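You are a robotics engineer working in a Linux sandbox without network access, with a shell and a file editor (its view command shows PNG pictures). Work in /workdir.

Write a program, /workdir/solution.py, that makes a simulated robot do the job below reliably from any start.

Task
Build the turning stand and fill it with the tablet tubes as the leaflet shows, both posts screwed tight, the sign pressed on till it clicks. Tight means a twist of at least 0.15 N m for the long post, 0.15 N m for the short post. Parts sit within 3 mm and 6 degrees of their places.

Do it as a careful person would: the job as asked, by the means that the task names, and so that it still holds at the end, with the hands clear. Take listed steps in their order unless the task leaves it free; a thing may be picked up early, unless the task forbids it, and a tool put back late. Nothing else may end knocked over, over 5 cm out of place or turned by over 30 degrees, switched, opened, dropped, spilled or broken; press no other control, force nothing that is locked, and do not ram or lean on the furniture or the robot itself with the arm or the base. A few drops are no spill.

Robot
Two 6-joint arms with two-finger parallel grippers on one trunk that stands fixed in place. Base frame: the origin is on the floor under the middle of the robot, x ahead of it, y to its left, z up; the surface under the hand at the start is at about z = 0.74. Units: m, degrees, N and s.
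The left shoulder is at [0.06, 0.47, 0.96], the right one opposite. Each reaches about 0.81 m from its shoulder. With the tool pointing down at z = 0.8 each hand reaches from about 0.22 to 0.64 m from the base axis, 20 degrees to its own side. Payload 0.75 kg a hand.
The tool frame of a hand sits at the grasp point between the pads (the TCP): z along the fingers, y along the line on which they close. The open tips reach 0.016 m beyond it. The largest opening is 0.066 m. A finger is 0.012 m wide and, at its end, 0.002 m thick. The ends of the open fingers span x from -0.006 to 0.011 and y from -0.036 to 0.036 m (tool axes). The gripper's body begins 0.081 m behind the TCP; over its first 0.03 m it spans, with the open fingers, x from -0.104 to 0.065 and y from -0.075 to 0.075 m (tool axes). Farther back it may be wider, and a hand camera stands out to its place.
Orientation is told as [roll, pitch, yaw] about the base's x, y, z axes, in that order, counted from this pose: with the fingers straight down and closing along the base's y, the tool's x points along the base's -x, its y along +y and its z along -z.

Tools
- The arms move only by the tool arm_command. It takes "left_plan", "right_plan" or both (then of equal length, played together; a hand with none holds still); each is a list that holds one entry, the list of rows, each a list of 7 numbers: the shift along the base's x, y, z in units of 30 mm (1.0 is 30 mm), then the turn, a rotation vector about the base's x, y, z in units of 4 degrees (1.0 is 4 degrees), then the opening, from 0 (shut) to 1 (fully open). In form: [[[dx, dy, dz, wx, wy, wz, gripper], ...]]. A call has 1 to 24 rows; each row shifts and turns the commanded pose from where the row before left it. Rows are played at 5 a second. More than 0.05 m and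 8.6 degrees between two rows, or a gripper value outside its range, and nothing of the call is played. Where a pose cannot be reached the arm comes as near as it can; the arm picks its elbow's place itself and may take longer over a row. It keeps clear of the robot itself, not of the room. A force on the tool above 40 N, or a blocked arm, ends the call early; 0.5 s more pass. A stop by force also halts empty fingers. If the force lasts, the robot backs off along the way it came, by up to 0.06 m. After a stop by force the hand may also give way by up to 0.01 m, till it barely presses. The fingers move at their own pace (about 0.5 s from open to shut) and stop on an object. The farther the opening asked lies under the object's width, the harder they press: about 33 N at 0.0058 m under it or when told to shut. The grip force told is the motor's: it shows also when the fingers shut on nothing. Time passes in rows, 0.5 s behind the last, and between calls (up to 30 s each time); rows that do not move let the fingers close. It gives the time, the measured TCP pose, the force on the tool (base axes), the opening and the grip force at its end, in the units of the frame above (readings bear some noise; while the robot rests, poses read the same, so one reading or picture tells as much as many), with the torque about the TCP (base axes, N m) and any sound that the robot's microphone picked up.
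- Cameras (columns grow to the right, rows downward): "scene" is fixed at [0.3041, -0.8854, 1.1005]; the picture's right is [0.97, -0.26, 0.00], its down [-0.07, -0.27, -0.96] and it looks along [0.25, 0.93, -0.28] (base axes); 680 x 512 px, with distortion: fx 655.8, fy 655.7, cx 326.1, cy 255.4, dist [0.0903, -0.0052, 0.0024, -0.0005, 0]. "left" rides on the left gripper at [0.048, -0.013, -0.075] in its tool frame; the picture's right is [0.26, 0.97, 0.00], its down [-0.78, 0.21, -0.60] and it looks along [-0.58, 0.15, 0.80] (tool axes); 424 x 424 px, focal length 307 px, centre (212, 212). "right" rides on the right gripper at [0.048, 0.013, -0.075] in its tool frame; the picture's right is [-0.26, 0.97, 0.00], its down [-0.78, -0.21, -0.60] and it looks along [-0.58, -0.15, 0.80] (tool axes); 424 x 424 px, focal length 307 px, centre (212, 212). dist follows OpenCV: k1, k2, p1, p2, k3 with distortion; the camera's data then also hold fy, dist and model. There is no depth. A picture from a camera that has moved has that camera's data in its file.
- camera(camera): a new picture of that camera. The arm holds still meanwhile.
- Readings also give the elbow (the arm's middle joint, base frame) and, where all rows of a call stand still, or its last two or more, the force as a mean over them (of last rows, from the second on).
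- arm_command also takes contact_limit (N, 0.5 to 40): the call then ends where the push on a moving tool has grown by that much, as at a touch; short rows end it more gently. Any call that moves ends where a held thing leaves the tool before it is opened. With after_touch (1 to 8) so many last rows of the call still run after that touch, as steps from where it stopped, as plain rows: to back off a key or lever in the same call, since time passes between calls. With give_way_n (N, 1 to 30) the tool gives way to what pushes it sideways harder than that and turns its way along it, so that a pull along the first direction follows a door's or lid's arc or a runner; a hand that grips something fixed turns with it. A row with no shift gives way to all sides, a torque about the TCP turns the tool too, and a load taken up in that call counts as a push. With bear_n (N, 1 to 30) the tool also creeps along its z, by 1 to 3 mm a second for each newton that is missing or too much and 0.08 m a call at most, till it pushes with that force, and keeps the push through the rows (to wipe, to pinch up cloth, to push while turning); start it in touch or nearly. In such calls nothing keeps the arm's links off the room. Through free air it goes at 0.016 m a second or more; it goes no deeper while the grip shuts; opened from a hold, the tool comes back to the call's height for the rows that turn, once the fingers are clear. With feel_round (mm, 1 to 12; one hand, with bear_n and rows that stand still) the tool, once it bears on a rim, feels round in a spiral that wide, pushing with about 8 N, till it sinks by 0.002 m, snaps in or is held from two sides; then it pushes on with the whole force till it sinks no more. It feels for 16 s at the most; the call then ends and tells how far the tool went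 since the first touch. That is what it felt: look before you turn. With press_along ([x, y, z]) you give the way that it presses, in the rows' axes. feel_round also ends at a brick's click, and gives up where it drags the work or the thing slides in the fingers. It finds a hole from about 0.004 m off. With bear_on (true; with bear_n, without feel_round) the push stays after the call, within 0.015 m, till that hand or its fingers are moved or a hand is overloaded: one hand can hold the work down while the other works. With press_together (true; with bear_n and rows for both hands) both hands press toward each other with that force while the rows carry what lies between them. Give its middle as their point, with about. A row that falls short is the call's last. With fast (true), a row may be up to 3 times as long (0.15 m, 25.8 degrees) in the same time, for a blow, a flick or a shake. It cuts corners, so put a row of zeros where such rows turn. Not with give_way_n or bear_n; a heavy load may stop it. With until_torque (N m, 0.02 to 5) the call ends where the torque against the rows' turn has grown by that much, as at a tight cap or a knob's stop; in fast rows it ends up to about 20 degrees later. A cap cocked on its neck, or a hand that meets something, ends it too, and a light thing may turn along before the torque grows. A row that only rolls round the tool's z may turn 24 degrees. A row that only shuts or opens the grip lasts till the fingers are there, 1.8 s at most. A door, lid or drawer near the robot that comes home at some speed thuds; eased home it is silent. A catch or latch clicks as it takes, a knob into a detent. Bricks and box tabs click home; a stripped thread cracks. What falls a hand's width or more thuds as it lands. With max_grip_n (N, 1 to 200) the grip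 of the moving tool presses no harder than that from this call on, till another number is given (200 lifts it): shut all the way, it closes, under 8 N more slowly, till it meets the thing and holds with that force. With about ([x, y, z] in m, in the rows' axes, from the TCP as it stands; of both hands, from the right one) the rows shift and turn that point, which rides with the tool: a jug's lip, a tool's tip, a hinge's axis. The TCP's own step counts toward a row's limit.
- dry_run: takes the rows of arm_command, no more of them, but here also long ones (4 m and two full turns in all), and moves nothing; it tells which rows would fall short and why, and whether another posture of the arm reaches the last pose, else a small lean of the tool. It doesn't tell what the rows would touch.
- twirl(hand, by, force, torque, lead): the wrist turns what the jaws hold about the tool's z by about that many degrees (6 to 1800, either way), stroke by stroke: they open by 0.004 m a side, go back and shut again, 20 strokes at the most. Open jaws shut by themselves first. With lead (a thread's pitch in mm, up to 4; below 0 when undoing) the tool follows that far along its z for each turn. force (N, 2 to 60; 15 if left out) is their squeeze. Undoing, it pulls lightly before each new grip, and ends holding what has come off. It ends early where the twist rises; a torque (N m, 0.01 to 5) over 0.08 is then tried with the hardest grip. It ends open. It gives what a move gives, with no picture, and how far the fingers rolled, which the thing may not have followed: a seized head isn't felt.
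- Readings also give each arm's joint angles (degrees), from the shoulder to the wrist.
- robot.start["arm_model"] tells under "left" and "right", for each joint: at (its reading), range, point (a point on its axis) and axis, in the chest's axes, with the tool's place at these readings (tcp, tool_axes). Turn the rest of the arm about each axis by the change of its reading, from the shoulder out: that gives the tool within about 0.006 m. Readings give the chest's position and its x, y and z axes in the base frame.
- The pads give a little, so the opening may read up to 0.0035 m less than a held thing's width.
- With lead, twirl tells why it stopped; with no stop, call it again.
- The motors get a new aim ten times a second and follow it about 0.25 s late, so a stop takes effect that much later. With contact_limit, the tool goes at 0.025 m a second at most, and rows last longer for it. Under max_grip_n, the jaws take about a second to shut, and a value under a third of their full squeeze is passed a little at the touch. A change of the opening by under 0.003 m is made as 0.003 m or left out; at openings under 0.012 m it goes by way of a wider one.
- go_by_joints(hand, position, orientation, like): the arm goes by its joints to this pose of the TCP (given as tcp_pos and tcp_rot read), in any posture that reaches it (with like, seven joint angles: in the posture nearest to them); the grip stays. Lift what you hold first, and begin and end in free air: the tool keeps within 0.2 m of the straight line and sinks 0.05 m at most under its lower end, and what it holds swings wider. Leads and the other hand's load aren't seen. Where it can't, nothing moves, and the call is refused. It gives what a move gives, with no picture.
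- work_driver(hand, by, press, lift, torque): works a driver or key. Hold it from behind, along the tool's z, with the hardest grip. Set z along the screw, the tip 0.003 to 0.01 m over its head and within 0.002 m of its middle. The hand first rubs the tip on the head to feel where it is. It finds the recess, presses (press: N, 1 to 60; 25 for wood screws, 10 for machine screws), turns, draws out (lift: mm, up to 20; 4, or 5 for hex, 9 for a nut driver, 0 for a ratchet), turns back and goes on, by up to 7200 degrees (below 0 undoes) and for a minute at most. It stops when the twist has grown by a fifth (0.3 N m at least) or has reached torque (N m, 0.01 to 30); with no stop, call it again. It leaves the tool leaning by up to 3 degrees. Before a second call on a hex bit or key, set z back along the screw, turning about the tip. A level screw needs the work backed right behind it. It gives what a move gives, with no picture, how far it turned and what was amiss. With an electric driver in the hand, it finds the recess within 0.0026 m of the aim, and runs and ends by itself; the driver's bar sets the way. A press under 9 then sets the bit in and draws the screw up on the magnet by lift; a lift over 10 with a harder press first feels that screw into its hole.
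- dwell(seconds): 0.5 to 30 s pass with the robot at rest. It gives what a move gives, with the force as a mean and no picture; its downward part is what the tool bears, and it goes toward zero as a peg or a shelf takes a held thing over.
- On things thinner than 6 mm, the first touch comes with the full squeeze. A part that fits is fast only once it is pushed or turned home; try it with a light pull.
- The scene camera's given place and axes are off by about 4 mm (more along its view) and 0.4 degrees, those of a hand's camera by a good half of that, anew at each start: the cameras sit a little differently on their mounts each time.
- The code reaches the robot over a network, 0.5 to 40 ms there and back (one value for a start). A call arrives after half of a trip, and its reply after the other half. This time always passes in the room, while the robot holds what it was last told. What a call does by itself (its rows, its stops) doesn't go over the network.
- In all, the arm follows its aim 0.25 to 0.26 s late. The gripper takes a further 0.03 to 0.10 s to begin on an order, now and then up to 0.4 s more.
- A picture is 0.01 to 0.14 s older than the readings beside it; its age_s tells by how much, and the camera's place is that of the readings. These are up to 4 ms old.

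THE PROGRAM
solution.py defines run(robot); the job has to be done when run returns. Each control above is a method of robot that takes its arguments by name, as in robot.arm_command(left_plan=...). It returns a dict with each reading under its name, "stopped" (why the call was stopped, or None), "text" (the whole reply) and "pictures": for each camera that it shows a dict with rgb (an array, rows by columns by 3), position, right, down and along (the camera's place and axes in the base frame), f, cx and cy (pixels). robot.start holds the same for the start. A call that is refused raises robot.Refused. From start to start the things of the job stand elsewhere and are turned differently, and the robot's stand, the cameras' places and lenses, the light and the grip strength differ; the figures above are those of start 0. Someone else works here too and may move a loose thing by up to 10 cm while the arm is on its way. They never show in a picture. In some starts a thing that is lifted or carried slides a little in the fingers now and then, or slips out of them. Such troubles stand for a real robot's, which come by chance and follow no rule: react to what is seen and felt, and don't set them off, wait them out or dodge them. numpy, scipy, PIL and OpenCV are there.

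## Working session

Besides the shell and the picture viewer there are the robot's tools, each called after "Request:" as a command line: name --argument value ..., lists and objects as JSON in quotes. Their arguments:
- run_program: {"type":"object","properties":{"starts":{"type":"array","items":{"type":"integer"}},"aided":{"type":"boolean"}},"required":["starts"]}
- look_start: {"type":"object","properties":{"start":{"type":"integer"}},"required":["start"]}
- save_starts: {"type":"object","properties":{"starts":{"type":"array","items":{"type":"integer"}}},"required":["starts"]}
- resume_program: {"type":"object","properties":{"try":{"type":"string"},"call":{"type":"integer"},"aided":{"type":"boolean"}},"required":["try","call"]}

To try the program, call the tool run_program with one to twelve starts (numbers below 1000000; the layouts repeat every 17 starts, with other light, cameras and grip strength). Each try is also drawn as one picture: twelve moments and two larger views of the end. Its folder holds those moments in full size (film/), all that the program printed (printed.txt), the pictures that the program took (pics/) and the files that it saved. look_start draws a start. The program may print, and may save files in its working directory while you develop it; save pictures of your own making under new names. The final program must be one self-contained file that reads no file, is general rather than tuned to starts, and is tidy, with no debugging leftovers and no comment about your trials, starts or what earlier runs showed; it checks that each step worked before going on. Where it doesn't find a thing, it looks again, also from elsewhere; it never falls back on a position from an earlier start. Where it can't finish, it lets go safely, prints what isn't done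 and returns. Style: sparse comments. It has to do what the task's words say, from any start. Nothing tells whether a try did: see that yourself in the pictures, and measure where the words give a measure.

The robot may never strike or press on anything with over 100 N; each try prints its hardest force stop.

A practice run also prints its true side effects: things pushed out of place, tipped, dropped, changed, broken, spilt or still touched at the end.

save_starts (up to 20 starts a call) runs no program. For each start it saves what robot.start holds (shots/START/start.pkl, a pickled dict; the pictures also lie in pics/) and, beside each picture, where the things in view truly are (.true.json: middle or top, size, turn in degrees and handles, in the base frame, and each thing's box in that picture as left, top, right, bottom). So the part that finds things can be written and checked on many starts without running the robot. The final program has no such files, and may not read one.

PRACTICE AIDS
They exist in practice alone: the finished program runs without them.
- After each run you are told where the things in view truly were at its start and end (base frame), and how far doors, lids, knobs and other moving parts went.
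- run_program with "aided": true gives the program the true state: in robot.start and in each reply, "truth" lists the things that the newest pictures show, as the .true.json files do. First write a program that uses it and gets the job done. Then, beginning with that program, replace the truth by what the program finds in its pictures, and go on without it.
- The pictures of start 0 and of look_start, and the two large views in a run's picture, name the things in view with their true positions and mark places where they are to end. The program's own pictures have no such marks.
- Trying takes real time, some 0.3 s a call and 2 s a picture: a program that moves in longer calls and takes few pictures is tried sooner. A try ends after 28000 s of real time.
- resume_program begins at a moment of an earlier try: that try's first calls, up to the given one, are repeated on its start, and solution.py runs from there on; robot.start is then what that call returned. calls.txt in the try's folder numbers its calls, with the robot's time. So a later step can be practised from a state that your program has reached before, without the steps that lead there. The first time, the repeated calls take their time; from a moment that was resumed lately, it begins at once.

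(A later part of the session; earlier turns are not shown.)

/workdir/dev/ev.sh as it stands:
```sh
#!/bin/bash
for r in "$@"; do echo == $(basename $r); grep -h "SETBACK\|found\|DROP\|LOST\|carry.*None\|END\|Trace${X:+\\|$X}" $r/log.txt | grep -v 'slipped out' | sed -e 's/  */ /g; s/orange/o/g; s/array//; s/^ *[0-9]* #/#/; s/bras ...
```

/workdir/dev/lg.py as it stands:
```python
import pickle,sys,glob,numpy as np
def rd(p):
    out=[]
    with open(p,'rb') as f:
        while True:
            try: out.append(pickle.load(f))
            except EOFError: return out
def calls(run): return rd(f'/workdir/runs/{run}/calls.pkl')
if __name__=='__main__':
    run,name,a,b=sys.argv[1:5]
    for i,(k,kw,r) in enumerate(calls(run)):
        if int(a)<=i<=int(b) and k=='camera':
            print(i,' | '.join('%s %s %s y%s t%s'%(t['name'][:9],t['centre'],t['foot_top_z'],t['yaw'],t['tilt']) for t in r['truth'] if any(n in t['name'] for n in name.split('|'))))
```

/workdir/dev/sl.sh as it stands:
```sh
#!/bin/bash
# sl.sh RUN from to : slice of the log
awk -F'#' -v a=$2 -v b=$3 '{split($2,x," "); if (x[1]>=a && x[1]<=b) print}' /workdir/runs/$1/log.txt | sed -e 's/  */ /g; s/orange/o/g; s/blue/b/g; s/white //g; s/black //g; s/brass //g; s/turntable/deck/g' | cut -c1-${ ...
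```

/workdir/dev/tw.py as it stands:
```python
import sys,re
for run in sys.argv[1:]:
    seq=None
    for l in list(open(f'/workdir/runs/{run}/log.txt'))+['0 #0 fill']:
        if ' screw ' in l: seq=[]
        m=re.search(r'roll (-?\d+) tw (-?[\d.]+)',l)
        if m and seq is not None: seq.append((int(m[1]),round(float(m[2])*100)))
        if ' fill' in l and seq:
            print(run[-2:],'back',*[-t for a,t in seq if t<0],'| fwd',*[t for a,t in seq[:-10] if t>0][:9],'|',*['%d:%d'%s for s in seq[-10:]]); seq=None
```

Request:
run_program --starts '[34,35,36,37,38,39,40,41,42,43,44,45]' --aided true

```text
start 34: the program ran to its end; ended at 1437 s after 762 calls; force stops 0; side effects: none; picture: runs/026_start34/film.png
truly, at the start (base frame, m): stand foot middle [0.512, 0.004, 0.778], turned -90.0 degrees; brass bearing middle [0.497, 0.395, 0.745], turned -158.0 degrees; orange turntable middle [0.398, 0.285, 0.759], turned 85.0 degrees; orange tablet tube middle [0.625, -0.204, 0.782], turned 158.0 degrees; orange tablet tube middle [0.358, -0.178, 0.782], turned 165.0 degrees; orange tablet tube middle [0.41, -0.347, 0.782], turned -58.0 degrees; orange tablet tube middle [0.408, -0.115, 0.782], turned -83.0 degrees; orange tablet tube middle [0.331, -0.265, 0.782], turned 0.0 degrees; blue turntable middle [0.568, 0.207, 0.759], turned 90.0 degrees; blue tablet tube middle [0.508, -0.246, 0.782], turned 18.0 degrees; blue tablet tube middle [0.483, -0.105, 0.782], turned 172.0 degrees; blue tablet tube middle [0.625, -0.137, 0.782], turned 23.0 degrees; blue tablet tube middle [0.598, -0.345, 0.782], turned 9.0 degrees; blue tablet tube middle [0.446, -0.418, 0.782], turned -82.0 degrees; long post middle [0.537, 0.311, 0.809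], turned -123.0 degrees; short post middle [0.652, 0.403, 0.784], turned 75.0 degrees
truly, at the end (base frame, m): stand foot middle [0.379, 0.083, 0.778], turned -90.0 degrees; orange turntable middle [0.38, 0.083, 0.787], turned -132.0 degrees; orange tablet tube middle [0.34, 0.061, 0.815], turned 165.0 degrees; orange tablet tube middle [0.388, 0.039, 0.815], turned -53.0 degrees; orange tablet tube middle [0.425, 0.078, 0.815], turned -160.0 degrees; orange tablet tube middle [0.399, 0.124, 0.815], turned 98.0 degrees; orange tablet tube middle [0.347, 0.114, 0.815], turned -50.0 degrees; blue turntable middle [0.38, 0.083, 0.915], turned -129.0 degrees; blue tablet tube middle [0.425, 0.08, 0.944], turned -152.0 degrees; blue tablet tube middle [0.346, 0.112, 0.944], turned 60.0 degrees; blue tablet tube middle [0.342, 0.059, 0.944], turned 32.0 degrees; blue tablet tube middle [0.391, 0.039, 0.944], turned 102.0 degrees; blue tablet tube middle [0.397, 0.125, 0.944], turned 142.0 degrees; long post middle [0.379, 0.083, 0.876], turned -161.0 degrees; short post middle [0.379, 0.083, 0.979], turned 44.0 degrees; round offer sign middle [0.379, 0.083, 1.031], turned -126.0 degrees
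The stand is built and filled.

start 35: the simulator could not run this start; take another

start 36: the program ran to its end; ended at 1539 s after 847 calls; force stops 0; side effects: none; picture: runs/026_start36/film.png
truly, at the start (base frame, m): stand foot middle [0.489, -0.146, 0.778], turned -92.0 degrees; brass bearing middle [0.367, 0.205, 0.745], turned 88.0 degrees; orange turntable middle [0.426, 0.064, 0.759], turned 76.0 degrees; orange tablet tube middle [0.465, -0.353, 0.782], turned 161.0 degrees; orange tablet tube middle [0.3, -0.407, 0.782], turned 178.0 degrees; orange tablet tube middle [0.317, -0.105, 0.782], turned 145.0 degrees; orange tablet tube middle [0.498, -0.427, 0.782], turned -116.0 degrees; orange tablet tube middle [0.648, -0.241, 0.782], turned 151.0 degrees; blue turntable middle [0.62, 0.064, 0.759], turned 122.0 degrees; blue tablet tube middle [0.373, -0.265, 0.782], turned -76.0 degrees; blue tablet tube middle [0.32, -0.286, 0.782], turned 120.0 degrees; blue tablet tube middle [0.373, -0.075, 0.782], turned -116.0 degrees; blue tablet tube middle [0.577, -0.269, 0.782], turned 80.0 degrees; blue tablet tube middle [0.488, -0.279, 0.782], turned 159.0 degrees; long post middle [0.601, 0.23, 0.809], turned -98.0 degrees; short post middle [0.726, 0.257, 0.784], turned -179.0 degrees
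truly, at the end (base frame, m): stand foot middle [0.339, 0.052, 0.778], turned -80.0 degrees; orange turntable middle [0.339, 0.052, 0.787], turned 168.0 degrees; orange tablet tube middle [0.35, 0.096, 0.815], turned -89.0 degrees; orange tablet tube middle [0.385, 0.056, 0.815], turned -96.0 degrees; orange tablet tube middle [0.357, 0.01, 0.815], turned -83.0 degrees; orange tablet tube middle [0.305, 0.022, 0.815], turned -37.0 degrees; orange tablet tube middle [0.301, 0.075, 0.815], turned 134.0 degrees; blue turntable middle [0.339, 0.052, 0.915], turned -45.0 degrees; blue tablet tube middle [0.307, 0.02, 0.944], turned 169.0 degrees; blue tablet tube middle [0.345, 0.097, 0.944], turned 1.0 degrees; blue tablet tube middle [0.36, 0.013, 0.944], turned -85.0 degrees; blue tablet tube middle [0.383, 0.06, 0.944], turned -74.0 degrees; blue tablet tube middle [0.298, 0.072, 0.944], turned 72.0 degrees; long post middle [0.339, 0.052, 0.876], turned -82.0 degrees; short post middle [0.339, 0.052, 0.979], turned 148.0 degrees; round offer sign middle [0.339, 0.052, 1.031], turned -92.0 degrees
The stand is built and filled.

start 37: the program ran to its end; ended at 1436 s after 759 calls; force stops 0; side effects: none; picture: runs/026_start37/film.png
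truly, at the start (base frame, m): stand foot middle [0.559, -0.003, 0.778], turned -137.0 degrees; brass bearing middle [0.329, 0.438, 0.745], turned -9.0 degrees; orange turntable middle [0.357, 0.248, 0.759], turned -75.0 degrees; orange tablet tube middle [0.426, 0.026, 0.782], turned 109.0 degrees; orange tablet tube middle [0.383, -0.261, 0.782], turned 83.0 degrees; orange tablet tube middle [0.395, -0.332, 0.782], turned -77.0 degrees; orange tablet tube middle [0.425, -0.17, 0.782], turned 101.0 degrees; orange tablet tube middle [0.328, -0.047, 0.782], turned -13.0 degrees; blue turntable middle [0.574, 0.211, 0.759], turned -78.0 degrees; blue tablet tube middle [0.539, -0.205, 0.782], turned 69.0 degrees; blue tablet tube middle [0.355, -0.183, 0.782], turned -94.0 degrees; blue tablet tube middle [0.456, -0.382, 0.782], turned 123.0 degrees; blue tablet tube middle [0.455, -0.318, 0.782], turned -98.0 degrees; blue tablet tube middle [0.343, 0.026, 0.782], turned -140.0 degrees; long post middle [0.428, 0.375, 0.809], turned -81.0 degrees; short post middle [0.366, 0.367, 0.784], turned -34.0 degrees
truly, at the end (base frame, m): stand foot middle [0.356, 0.079, 0.778], turned -141.0 degrees; orange turntable middle [0.356, 0.08, 0.787], turned 67.0 degrees; orange tablet tube middle [0.386, 0.113, 0.815], turned -63.0 degrees; orange tablet tube middle [0.352, 0.035, 0.815], turned 54.0 degrees; orange tablet tube middle [0.334, 0.118, 0.815], turned 88.0 degrees; orange tablet tube middle [0.313, 0.07, 0.815], turned 19.0 degrees; orange tablet tube middle [0.398, 0.061, 0.815], turned -165.0 degrees; blue turntable middle [0.356, 0.08, 0.915], turned 102.0 degrees; blue tablet tube middle [0.379, 0.041, 0.944], turned 116.0 degrees; blue tablet tube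 middle [0.4, 0.09, 0.944], turned 18.0 degrees; blue tablet tube middle [0.314, 0.098, 0.944], turned -46.0 degrees; blue tablet tube middle [0.326, 0.047, 0.944], turned 166.0 degrees; blue tablet tube middle [0.36, 0.125, 0.944], turned 77.0 degrees; long post middle [0.356, 0.079, 0.876], turned -115.0 degrees; short post middle [0.356, 0.079, 0.979], turned -51.0 degrees; round offer sign middle [0.356, 0.079, 1.031], turned -91.0 degrees
The stand is built and filled.

start 38: the program ran to its end; ended at 1722 s after 946 calls; force stops 0; side effects: none; picture: runs/026_start38/film.png
truly, at the start (base frame, m): stand foot middle [0.559, -0.011, 0.778], turned -87.0 degrees; brass bearing middle [0.411, 0.376, 0.745], turned -97.0 degrees; orange turntable middle [0.474, 0.183, 0.759], turned -84.0 degrees; orange tablet tube middle [0.396, 0.013, 0.782], turned -12.0 degrees; orange tablet tube middle [0.673, -0.167, 0.782], turned 150.0 degrees; orange tablet tube middle [0.463, -0.128, 0.782], turned 37.0 degrees; orange tablet tube middle [0.611, -0.395, 0.782], turned -117.0 degrees; orange tablet tube middle [0.668, -0.02, 0.782], turned 33.0 degrees; blue turntable middle [0.663, 0.149, 0.759], turned 94.0 degrees; blue tablet tube middle [0.357, -0.085, 0.782], turned 66.0 degrees; blue tablet tube middle [0.498, -0.292, 0.782], turned 104.0 degrees; blue tablet tube middle [0.445, -0.067, 0.782], turned 10.0 degrees; blue tablet tube middle [0.381, -0.389, 0.782], turned 149.0 degrees; blue tablet tube middle [0.605, -0.173, 0.782], turned 24.0 degrees; long post middle [0.683, 0.309, 0.809], turned -79.0 degrees; short post middle [0.349, 0.22, 0.784], turned 162.0 degrees
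truly, at the end (base frame, m): stand foot middle [0.404, 0.093, 0.778], turned -117.0 degrees; orange turntable middle [0.405, 0.093, 0.787], turned 85.0 degrees; orange tablet tube middle [0.371, 0.122, 0.815], turned -95.0 degrees; orange tablet tube middle [0.415, 0.049, 0.815], turned -117.0 degrees; orange tablet tube middle [0.423, 0.134, 0.815], turned -122.0 degrees; orange tablet tube middle [0.45, 0.088, 0.815], turned 94.0 degrees; orange tablet tube middle [0.366, 0.069, 0.815], turned 89.0 degrees; blue turntable middle [0.404, 0.093, 0.915], turned -81.0 degrees; blue tablet tube middle [0.444, 0.073, 0.944], turned -83.0 degrees; blue tablet tube middle [0.36, 0.086, 0.944], turned 147.0 degrees; blue tablet tube middle [0.383, 0.133, 0.944], turned -127.0 degrees; blue tablet tube middle [0.435, 0.125, 0.944], turned 111.0 degrees; blue tablet tube middle [0.397, 0.049, 0.944], turned 81.0 degrees; long post middle [0.404, 0.093, 0.876], turned -112.0 degrees; short post middle [0.404, 0.093, 0.979], turned 126.0 degrees; round offer sign middle [0.404, 0.093, 1.031], turned 166.0 degrees
Setback: the right arm was stopped: out of reach
The stand is built and filled.

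start 39: the simulator could not run this start; take another

start 40: the simulator could not run this start; take another

start 41: the simulator could not run this start; take another

start 42: the program ran to its end; ended at 1406 s after 780 calls; force stops 0; side effects: none; picture: runs/026_start42/film.png
truly, at the start (base frame, m): stand foot middle [0.375, -0.08, 0.778], turned 154.0 degrees; brass bearing middle [0.433, 0.346, 0.745], turned -4.0 degrees; orange turntable middle [0.364, 0.122, 0.759], turned -95.0 degrees; orange tablet tube middle [0.407, -0.27, 0.782], turned 40.0 degrees; orange tablet tube middle [0.507, -0.185, 0.782], turned 84.0 degrees; orange tablet tube middle [0.34, -0.343, 0.782], turned 13.0 degrees; orange tablet tube middle [0.504, -0.122, 0.782], turned 67.0 degrees; orange tablet tube middle [0.626, 0.014, 0.782], turned 178.0 degrees; blue turntable middle [0.573, 0.135, 0.759], turned -72.0 degrees; blue tablet tube middle [0.325, -0.452, 0.782], turned 111.0 degrees; blue tablet tube middle [0.412, -0.499, 0.782], turned 93.0 degrees; blue tablet tube middle [0.403, -0.335, 0.782], turned -70.0 degrees; blue tablet tube middle [0.576, -0.112, 0.782], turned -93.0 degrees; blue tablet tube middle [0.579, -0.252, 0.782], turned -25.0 degrees; long post middle [0.582, 0.268, 0.809], turned -115.0 degrees; short post middle [0.35, 0.347, 0.784], turned -60.0 degrees
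truly, at the end (base frame, m): stand foot middle [0.364, -0.069, 0.778], turned 150.0 degrees; orange turntable middle [0.365, -0.069, 0.787], turned -115.0 degrees; orange tablet tube middle [0.409, -0.06, 0.815], turned -10.0 degrees; orange tablet tube middle [0.324, -0.05, 0.815], turned 50.0 degrees; orange tablet tube middle [0.387, -0.108, 0.815], turned 155.0 degrees; orange tablet tube middle [0.334, -0.102, 0.815], turned 78.0 degrees; orange tablet tube middle [0.37, -0.025, 0.815], turned -122.0 degrees; blue turntable middle [0.365, -0.068, 0.915], turned -107.0 degrees; blue tablet tube middle [0.338, -0.106, 0.944], turned 165.0 degrees; blue tablet tube middle [0.321, -0.056, 0.944], turned 64.0 degrees; blue tablet tube middle [0.391, -0.105, 0.944], turned 44.0 degrees; blue tablet tube middle [0.408, -0.053, 0.944], turned -122.0 degrees; blue tablet tube middle [0.364, -0.024, 0.944], turned 30.0 degrees; long post middle [0.364, -0.069, 0.876], turned -172.0 degrees; short post middle [0.364, -0.069, 0.979], turned 151.0 degrees; round offer sign middle [0.364, -0.069, 1.031], turned -166.0 degrees
The stand is built and filled.

start 43: the program ran to its end; ended at 1503 s after 809 calls; force stops 0; side effects: none; picture: runs/026_start43/film.png
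truly, at the start (base frame, m): stand foot middle [0.397, 0.141, 0.778], turned -165.0 degrees; brass bearing middle [0.409, 0.501, 0.745], turned -1.0 degrees; orange turntable middle [0.452, 0.311, 0.759], turned -88.0 degrees; orange tablet tube middle [0.316, -0.001, 0.782], turned -157.0 degrees; orange tablet tube middle [0.494, -0.027, 0.782], turned -23.0 degrees; orange tablet tube middle [0.352, -0.188, 0.782], turned -11.0 degrees; orange tablet tube middle [0.412, -0.138, 0.782], turned 122.0 degrees; orange tablet tube middle [0.619, -0.056, 0.782], turned -104.0 degrees; blue turntable middle [0.593, 0.112, 0.759], turned 143.0 degrees; blue tablet tube middle [0.491, -0.291, 0.782], turned 173.0 degrees; blue tablet tube middle [0.422, -0.025, 0.782], turned -134.0 degrees; blue tablet tube middle [0.462, -0.207, 0.782], turned -170.0 degrees; blue tablet tube middle [0.481, -0.14, 0.782], turned -3.0 degrees; blue tablet tube middle [0.323, -0.137, 0.782], turned -172.0 degrees; long post middle [0.466, 0.456, 0.809], turned -119.0 degrees; short post middle [0.322, 0.336, 0.784], turned -16.0 degrees
truly, at the end (base frame, m): stand foot middle [0.377, 0.092, 0.778], turned -172.0 degrees; orange turntable middle [0.377, 0.092, 0.787], turned 160.0 degrees; orange tablet tube middle [0.341, 0.119, 0.815], turned 152.0 degrees; orange tablet tube middle [0.422, 0.091, 0.815], turned -175.0 degrees; orange tablet tube middle [0.34, 0.066, 0.815], turned -113.0 degrees; orange tablet tube middle [0.392, 0.135, 0.815], turned 80.0 degrees; orange tablet tube middle [0.39, 0.049, 0.815], turned -35.0 degrees; blue turntable middle [0.378, 0.092, 0.915], turned 34.0 degrees; blue tablet tube middle [0.379, 0.137, 0.944], turned 14.0 degrees; blue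 tablet tube middle [0.403, 0.055, 0.944], turned -107.0 degrees; blue tablet tube middle [0.335, 0.107, 0.944], turned 135.0 degrees; blue tablet tube middle [0.35, 0.056, 0.944], turned -84.0 degrees; blue tablet tube middle [0.42, 0.104, 0.944], turned 114.0 degrees; long post middle [0.377, 0.092, 0.876], turned 175.0 degrees; short post middle [0.377, 0.092, 0.979], turned -101.0 degrees; round offer sign middle [0.377, 0.092, 1.031], turned 27.0 degrees
Setback: the orange tube does not go in
The stand is built and filled.

start 44: the program ran to its end; ended at 1452 s after 812 calls; force stops 0; side effects: none; picture: runs/026_start44/film.png
truly, at the start (base frame, m): stand foot middle [0.376, 0.036, 0.778], turned -177.0 degrees; brass bearing middle [0.328, 0.396, 0.745], turned -8.0 degrees; orange turntable middle [0.403, 0.278, 0.759], turned -96.0 degrees; orange tablet tube middle [0.471, -0.382, 0.782], turned 112.0 degrees; orange tablet tube middle [0.621, -0.156, 0.782], turned 21.0 degrees; orange tablet tube middle [0.36, -0.268, 0.782], turned -22.0 degrees; orange tablet tube middle [0.452, -0.088, 0.782], turned -33.0 degrees; orange tablet tube middle [0.303, -0.364, 0.782], turned -72.0 degrees; blue turntable middle [0.609, 0.214, 0.759], turned -170.0 degrees; blue tablet tube middle [0.352, -0.157, 0.782], turned -65.0 degrees; blue tablet tube middle [0.556, 0.045, 0.782], turned -121.0 degrees; blue tablet tube middle [0.599, -0.036, 0.782], turned -8.0 degrees; blue tablet tube middle [0.391, -0.082, 0.782], turned 177.0 degrees; blue tablet tube middle [0.519, -0.088, 0.782], turned -178.0 degrees; long post middle [0.555, 0.351, 0.809], turned -70.0 degrees; short post middle [0.733, 0.347, 0.784], turned -69.0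 degrees
truly, at the end (base frame, m): stand foot middle [0.352, 0.068, 0.778], turned -175.0 degrees; orange turntable middle [0.352, 0.069, 0.787], turned 87.0 degrees; orange tablet tube middle [0.314, 0.044, 0.815], turned 27.0 degrees; orange tablet tube middle [0.363, 0.026, 0.815], turned 88.0 degrees; orange tablet tube middle [0.396, 0.067, 0.815], turned 63.0 degrees; orange tablet tube middle [0.368, 0.111, 0.815], turned -115.0 degrees; orange tablet tube middle [0.316, 0.097, 0.815], turned 79.0 degrees; blue turntable middle [0.352, 0.069, 0.915], turned 81.0 degrees; blue tablet tube middle [0.32, 0.101, 0.944], turned -130.0 degrees; blue tablet tube middle [0.372, 0.109, 0.944], turned 173.0 degrees; blue tablet tube middle [0.359, 0.025, 0.944], turned 51.0 degrees; blue tablet tube middle [0.311, 0.048, 0.944], turned 151.0 degrees; blue tablet tube middle [0.396, 0.062, 0.944], turned 103.0 degrees; long post middle [0.352, 0.068, 0.876], turned -141.0 degrees; short post middle [0.352, 0.068, 0.979], turned -63.0 degrees; round offer sign middle [0.352, 0.068, 1.031], turned -76.0 degrees
Setback: the blue turntable is not where it was
The stand is built and filled.

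start 45: the program ran to its end; ended at 1322 s after 734 calls; force stops 0; side effects: none; picture: runs/026_start45/film.png
truly, at the start (base frame, m): stand foot middle [0.366, 0.083, 0.778], turned 134.0 degrees; brass bearing middle [0.558, 0.503, 0.745], turned -57.0 degrees; orange turntable middle [0.334, 0.32, 0.759], turned -170.0 degrees; orange tablet tube middle [0.374, -0.191, 0.782], turned -81.0 degrees; orange tablet tube middle [0.366, -0.13, 0.782], turned -99.0 degrees; orange tablet tube middle [0.545, 0.027, 0.782], turned 80.0 degrees; orange tablet tube middle [0.606, -0.189, 0.782], turned 63.0 degrees; orange tablet tube middle [0.439, -0.23, 0.782], turned -93.0 degrees; blue turntable middle [0.537, 0.281, 0.759], turned 92.0 degrees; blue tablet tube middle [0.328, -0.298, 0.782], turned -11.0 degrees; blue tablet tube middle [0.561, -0.048, 0.782], turned 21.0 degrees; blue tablet tube middle [0.597, 0.179, 0.782], turned -177.0 degrees; blue tablet tube middle [0.434, -0.091, 0.782], turned 161.0 degrees; blue tablet tube middle [0.492, -0.139, 0.782], turned -111.0 degrees; long post middle [0.478, 0.393, 0.809], turned -88.0 degrees; short post middle [0.544, 0.417, 0.784], turned -144.0 degrees
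truly, at the end (base frame, m): stand foot middle [0.362, 0.084, 0.778], turned 131.0 degrees; orange turntable middle [0.363, 0.084, 0.787], turned -125.0 degrees; orange tablet tube middle [0.408, 0.084, 0.815], turned 120.0 degrees; orange tablet tube middle [0.377, 0.041, 0.815], turned 35.0 degrees; orange tablet tube middle [0.377, 0.127, 0.815], turned 46.0 degrees; orange tablet tube middle [0.326, 0.11, 0.815], turned 53.0 degrees; orange tablet tube middle [0.327, 0.057, 0.815], turned 31.0 degrees; blue turntable middle [0.363, 0.084, 0.915], turned 67.0 degrees; blue tablet tube middle [0.319, 0.074, 0.944], turned 101.0 degrees; blue tablet tube middle [0.339, 0.122, 0.944], turned 173.0 degrees; blue tablet tube middle [0.359, 0.04, 0.944], turned -175.0 degrees; blue tablet tube middle [0.392, 0.118, 0.943], turned -48.0 degrees; long post middle [0.362, 0.084, 0.876], turned -138.0 degrees; short post middle [0.362, 0.084, 0.979], turned 160.0 degrees; round offer sign middle [0.362, 0.084, 1.031], turned 21.0 degrees; teal carton middle [0.314, -0.465, 0.749], turned -86.0 degrees
The stand is built and filled.
```

```bash
cd /workdir/runs; free -m | head -2; for s in 35 39 40 41; do echo $s $(ls 026_start$s 2>&1 | tr '\n' ' '); tail -2 026_start$s/log.txt 2>/dev/null | cut -c1-150; done; dmesg 2>/dev/null | tail -5; cd ../dev; ./ev.sh ../runs/026*{34,36,37,38,42,43,44,45} | grep -v 'carry'; python3 - <<'E'
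from lg import *
C=[c for c in calls('026_start45') if c[0]=='camera']
for c in C[-6:]: print([t['centre'] for t in c[2]['truth'] if 'blue tablet' in t['name']])
E
ls ../runs/026_start45/film
```

```text
               total        used        free      shared  buff/cache   available
Mem:            3984         324        3706          13         155        3660
35 calls.pkl pics printed.txt solution.py
39 calls.pkl pics printed.txt solution.py
40 calls.pkl pics printed.txt solution.py
41 calls.pkl pics printed.txt solution.py
== 026_start34
#762 END cpu 126
== 026_start36
#847 END cpu 139
== 026_start37
#759 END cpu 137
== 026_start38
#441 SETBACK the right arm was stopped: out of reach
#946 END cpu 147
== 026_start42
#780 END cpu 131
== 026_start43
#381 SETBACK the o tube does not go in
#809 END cpu 140
== 026_start44
#396 SETBACK the blue turntable is not where it was
#407 found blue turntable [ 652.0 275.2 741.6] pitch 0 angle 31 None (([ 1.0, 6.2, -0.5]), 0)
#812 END cpu 131
== 026_start45
#734 END cpu 124
[[0.319, 0.074, 0.944], [0.404, 0.068, 0.944], [0.339, 0.122, 0.944], [0.359, 0.04, 0.944], [0.392, 0.118, 0.943]]
[[0.319, 0.074, 0.944], [0.404, 0.068, 0.944], [0.339, 0.122, 0.944], [0.359, 0.04, 0.944], [0.392, 0.118, 0.943]]
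[[0.319, 0.074, 0.944], [0.404, 0.068, 0.944], [0.339, 0.122, 0.944], [0.359, 0.04, 0.944], [0.392, 0.118, 0.943]]
[[0.319, 0.074, 0.944], [0.404, 0.068, 0.944], [0.339, 0.122, 0.944], [0.359, 0.04, 0.944], [0.392, 0.118, 0.943]]
[[0.319, 0.074, 0.944], [0.404, 0.068, 0.944], [0.339, 0.122, 0.944], [0.359, 0.04, 0.944], [0.392, 0.118, 0.943]]
[[0.319, 0.074, 0.944], [0.404, 0.068, 0.944], [0.339, 0.122, 0.944], [0.359, 0.04, 0.944], [0.392, 0.118, 0.943]]
00_0s.png
01_48s.png
02_115s.png
03_165s.png
04_236s.png
05_328s.png
06_410s.png
07_567s.png
08_786s.png
09_969s.png
10_1139s.png
11_1322s.png
```

View /workdir/runs/026_start45/film.png

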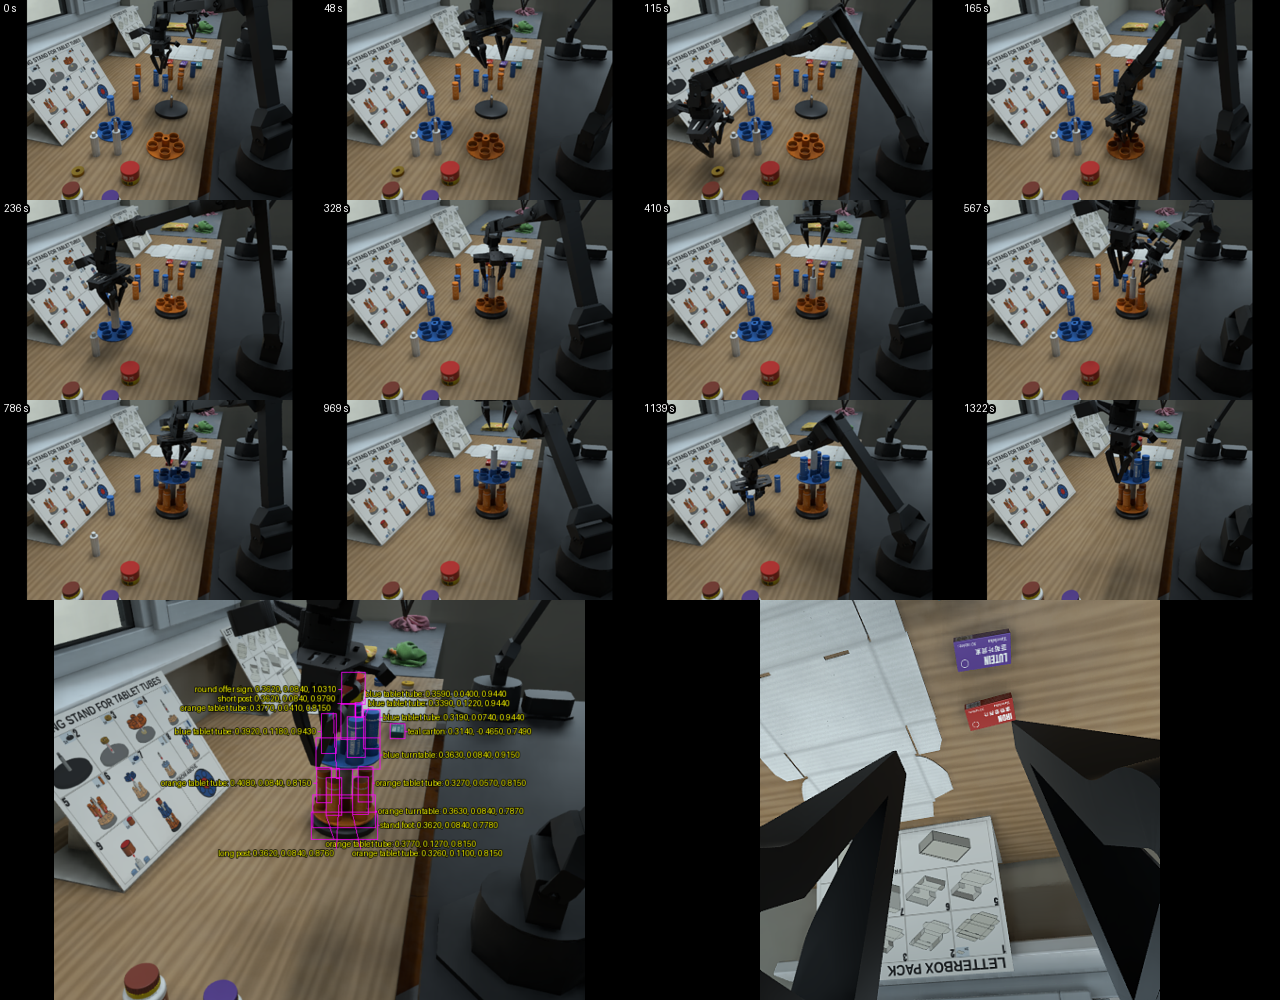

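```bash
cd /workdir/dev; python3 - <<'E'
from lg import *
for s in (35,39,40,41):
    C=calls(f'026_start{s}'); print(s,len(C),C[-1][0],C[-1][2].get('t'),repr(open(f'/workdir/runs/026_start{s}/printed.txt').read()[-200:]))
E
./sl.sh 026_start38 425 470 170 | grep -v 'look . [0-9]* $'; echo; ./sl.sh 026_start43 345 384 170 | grep -v 'look . [0-9]* $'; python3 tw.py 026_start{34,36,37,38,42,43,44,45} | cut -c1-200
```

```text
35 46 arm_command 92.9 ''
39 45 arm_command 90.7 ''
40 45 arm_command 91.1 ''
41 45 arm_command 90.8 ''
 803 #428 look r 4 o deck 0.89/34 d0.0 err[-5.3 -0.8 0.7] tilt 0/0.8|o tube3 0.73/221 d2.3 err[-6.2 -0.6 -1.3] tilt 1/1.1
 803 #428 align 7 [-2.9 -0.9 0.8] [-0.4 -1.4 -2.8]
 806 #429 line err [ 1.2 1.7 14.9] F [ -4.8 -14.6 0.0] w 27.5
 806 #430 look r 4 o tube3 0.74/221 d1.3 err[-6.2 -0.8 1.0] tilt 1/0.3
 809 #431 line err [-0.2 -2.3 -6.4] F [-1.8 -5.7 -2.8] w 27.5
 809 #432 look r 6 o tube3 0.72/221 d0.6 err[-5.4 -0.2 0.5] tilt 1/0.8
 809 #432 insert right o tube3 ->o deck [ 366.3 124.0 771.7] 
 811 #434 look r 6 o deck 0.92/26 d0.3 err[-5.6 -0.7 0.7] tilt 0/0.9|o tube3 0.73/221 d0.4 err[-6.5 -0.2 0.9] tilt 1/0.9
 818 #441 look r 4 o deck 0.86/28 d0.2 err[-5.4 -0.7 0.7] tilt 0/0.9|o tube3 0.76/221 d0.6 err[-6.3 -0.8 0.4] tilt 1/1.2
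 818 #441 align 7 [ 2.2 -0.9 5.6] [-0.9 -2.4 -2.9]
 818 #441 SETBACK the right arm was stopped: out of reach
 818 #441 get_clear
 821 #442 line err [-0.7 -0.0 3.7] F [ -5.5 -14.8 -1.1] w 27.5
 821 #443 look r 5 o tube3 0.76/221 d1.0 err[-5.6 -0.4 -0.5] tilt 1/1.1
 821 #443 put right ->None [536.8 -80.0 740.0]
 830 #446 look r 2 o tube3 0.78/221 d0.9 err[-6.9 -3.2 0.9] tilt 1/2.1
 834 #448 look r 2 o tube3 0.77/221 d0.3 err[-6.5 -2.9 0.1] tilt 0/0.5
 836 #449 line err [ 1.2 -0.2 2.6] F [-2.9 -2.0 6.9] w 27.5
 836 #449 let_go right ->None [536.8 -80.0 740.0]
 845 #454 fill o deck
 845 #454 spin o deck right
 849 #456 look r 9 o tube6 0.80/113 d1.0 err[-4.9 -0.4 0.4] tilt 0/0.9
 853 #458 look r 5 o tube6 0.75/171 d0.2 err[-5.0 -0.4 0.4] tilt 0/0.8
 857 #460 look r 4 o tube6 0.80/209 d1.6 err[-5.7 -1.2 0.6] tilt 0/0.2
 857 #460 align 0
 871 #466 fill o deck
 871 #466 carry o tube3 right tilt 26 cost 0.3 ->o deck [ 357.7 72.9 772.5]
 871 #466 take o tube3 right 
 875 #468 look r 3 o tube3 0.88/114 d0.1 err[-5.9 -2.6 -0.5] tilt 0/0.0
 879 #470 look r 2 o tube3 0.84/172 d0.0 err[-5.9 -2.6 -0.5] tilt 0/0.0

 658 #345 look l 5 o deck 0.83/98 d0.1 err[-10.1 5.4 0.4] tilt 0/0.1|o tube7 0.75/223 d0.2 err[-11.9 5.7 0.5] tilt 1/0.1
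 658 #345 align 7 [-2.6 3.2 -2.6] [ 0.1 -0.0 0.2]
 661 #346 line err [ 2.4 -1.7 8.1] F [-3.6 6.2 11.4] w 27.3
 661 #347 look l 5 o tube7 0.73/222 d1.2 err[-11.4 5.4 0.2] tilt 1/0.4
 664 #348 line err [ 0.4 0.2 -0.0] F [ 0.0 0.7 -6.0] w 27.5
 664 #349 look l 8 o tube7 0.75/222 d0.5 err[-12.1 5.9 -0.3] tilt 1/0.5
 664 #349 insert left o tube7 ->o deck [ 329.6 120.9 771.7] 
 666 #351 look l 6 o deck 0.82/105 d0.2 err[-9.4 5.3 0.4] tilt 0/0.3|o tube7 0.72/222 d0.2 err[-11.6 5.8 -0.4] tilt 1/0.5
 670 #355 look l 6 o deck 0.81/100 d0.1 err[-9.5 5.4 0.4] tilt 0/0.3|o tube7 0.73/222 d0.3 err[-12.0 5.6 -0.3] tilt 1/0.1
 670 #355 align 4 [ 0.4 -1.4 0.4] [-0.1 0.5 -1.2]
 673 #356 line err [ 2.3 -2.5 8.2] F [-0.7 2.1 9.8] w 27.5
 690 #358 look l 6 o tube7 0.71/226 d2.1 err[-12.2 6.0 -0.3] tilt 4/2.9
 694 #359 line err [-1.5 5.3 -6.0] F [-0.6 0.1 -5.9] w 27.5
 694 #361 look l 5 o tube7 0.73/226 d0.5 err[-12.1 5.3 -0.4] tilt 3/1.9
 694 #361 insert left o tube7 ->o deck [ 329.4 120.5 771.5] 
 697 #363 look l 5 o deck 0.78/112 d0.2 err[-9.4 5.3 0.4] tilt 0/0.5|o tube7 0.74/226 d0.2 err[-12.3 6.0 0.3] tilt 1/0.5
 704 #370 look l 5 o deck 0.80/100 d0.0 err[-9.3 5.3 0.4] tilt 0/0.5|o tube7 0.74/226 d0.5 err[-11.5 5.5 -0.1] tilt 1/0.3
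 706 #372 look l 5 o deck 0.84/124 d0.1 err[-9.4 5.4 0.3] tilt 0/0.4|o tube7 0.73/226 d0.7 err[-11.8 5.8 0.1] tilt 2/0.6
 709 #375 look l 5 o deck 0.79/91 d0.1 err[-9.4 5.3 0.3] tilt 0/0.4|o tube7 0.74/226 d0.2 err[-12.2 6.1 0.1] tilt 1/0.3
 709 #375 align 10 [-0.2 1.9 -1.7] [-0.1 -0.0 0.1]
 712 #376 line err [ 2.1 -4.2 8.5] F [-2.5 2.9 13.0] w 27.5
 729 #378 look l 5 o tube7 0.75/226 d0.7 err[-11.8 6.2 -0.1] tilt 2/1.0
 732 #379 line err [ 2.5 4.8 -6.3] F [-0.5 0.3 -7.1] w 27.5
 733 #381 look l 5 o tube7 0.76/226 d0.3 err[-12.8 6.3 -0.1] tilt 1/0.2
 733 #381 SETBACK the o tube does not go in
 733 #381 get_clear
 737 #382 line err [-1.8 0.8 -1.5] F [-0.7 -0.2 -5.9] w 27.5
 737 #383 look l 7 o tube7 0.75/227 d0.6 err[-12.2 6.0 0.7] tilt 1/0.5
 737 #383 put left ->None [ 436.6 260.0 740.0]
34 back 8 5 12 11 12 | fwd 15 17 13 16 17 17 14 19 20 | -24:17 -18:16 -12:14 -6:16 -1:22 5:33 7:33 9:35 11:37 13:43
34 back 11 8 10 6 11 | fwd 14 11 13 13 12 11 9 | -158:-11 -37:13 -30:12 -24:16 -19:20 -13:26 -11:30 -9:36 -7:35 -5:41
36 back 12 10 12 8 13 15 | fwd 17 11 14 11 11 15 16 13 12 | -39:13 -33:15 -27:19 -21:27 -19:20 -13:36 -11:34 -9:40 -7:37 -6:42
36 back 8 8 12 10 6 | fwd 11 14 15 17 11 13 17 13 16 | -29:13 -23:22 -21:24 -19:26 -17:30 -15:27 -13:31 -11:32 -9:40 -7:38
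37 back 9 17 12 10 11 | fwd 12 17 14 10 14 19 8 11 12 | -3:31 -1:32 1:36 3:37 5:38 8:31 10:34 12:30 13:31 16:37
37 back 10 10 7 7 8 | fwd 14 13 10 13 8 15 13 13 | -43:13 -37:14 -31:15 -25:21 -23:23 -21:24 -19:25 -17:31 -15:36 -13:38
38 back 9 12 4 9 10 | fwd 11 15 10 8 13 15 10 15 19 | -33:12 -27:22 -25:23 -23:25 -21:25 -19:29 -17:31 -15:35 -13:38 -11:38
38 back 11 11 6 9 9 | fwd 14 14 10 15 13 11 13 | -26:12 -19:11 -14:13 -7:15 -1:20 4:21 10:30 12:39 14:37 16:40
42 back 5 9 13 9 8 | fwd 13 8 15 13 14 15 11 10 12 | -1:14 5:22 7:19 13:26 15:33 17:33 19:24 20:35 22:36 25:40
42 back 8 8 11 9 10 | fwd 11 13 12 11 12 17 16 15 9 | -1:26 1:26 3:31 5:33 7:32 9:33 11:34 13:36 15:37 17:39
43 back 9 10 4 8 12 | fwd 17 16 14 7 16 12 9 13 12 | -13:14 -8:20 -2:21 4:27 7:26 8:33 10:28 12:35 14:38 16:36
43 back 11 6 10 7 10 | fwd 14 12 13 17 12 14 18 14 17 | 29:15 35:24 37:29 39:29 41:30 43:32 44:33 47:34 48:36 51:43
44 back 11 10 11 4 9 | fwd 13 10 10 15 9 11 11 13 13 | 10:15 15:11 21:20 27:27 29:36 31:31 33:31 35:36 37:37 39:41
44 back 12 8 12 7 9 10 | fwd 5 8 15 15 11 12 16 15 12 | -21:23 -19:25 -17:28 -15:31 -13:26 -11:35 -9:34 -7:36 -5:39 -3:35
45 back 7 9 14 7 9 | fwd 8 11 15 16 11 14 14 20 11 | -8:18 -2:26 0:34 1:34 3:32 5:34 8:36 9:35 11:36 13:37
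45 back 8 9 8 9 9 | fwd 10 9 10 12 13 14 11 13 12 | -2:28 0:29 2:29 4:26 6:27 8:34 10:31 12:34 14:35 16:40
```

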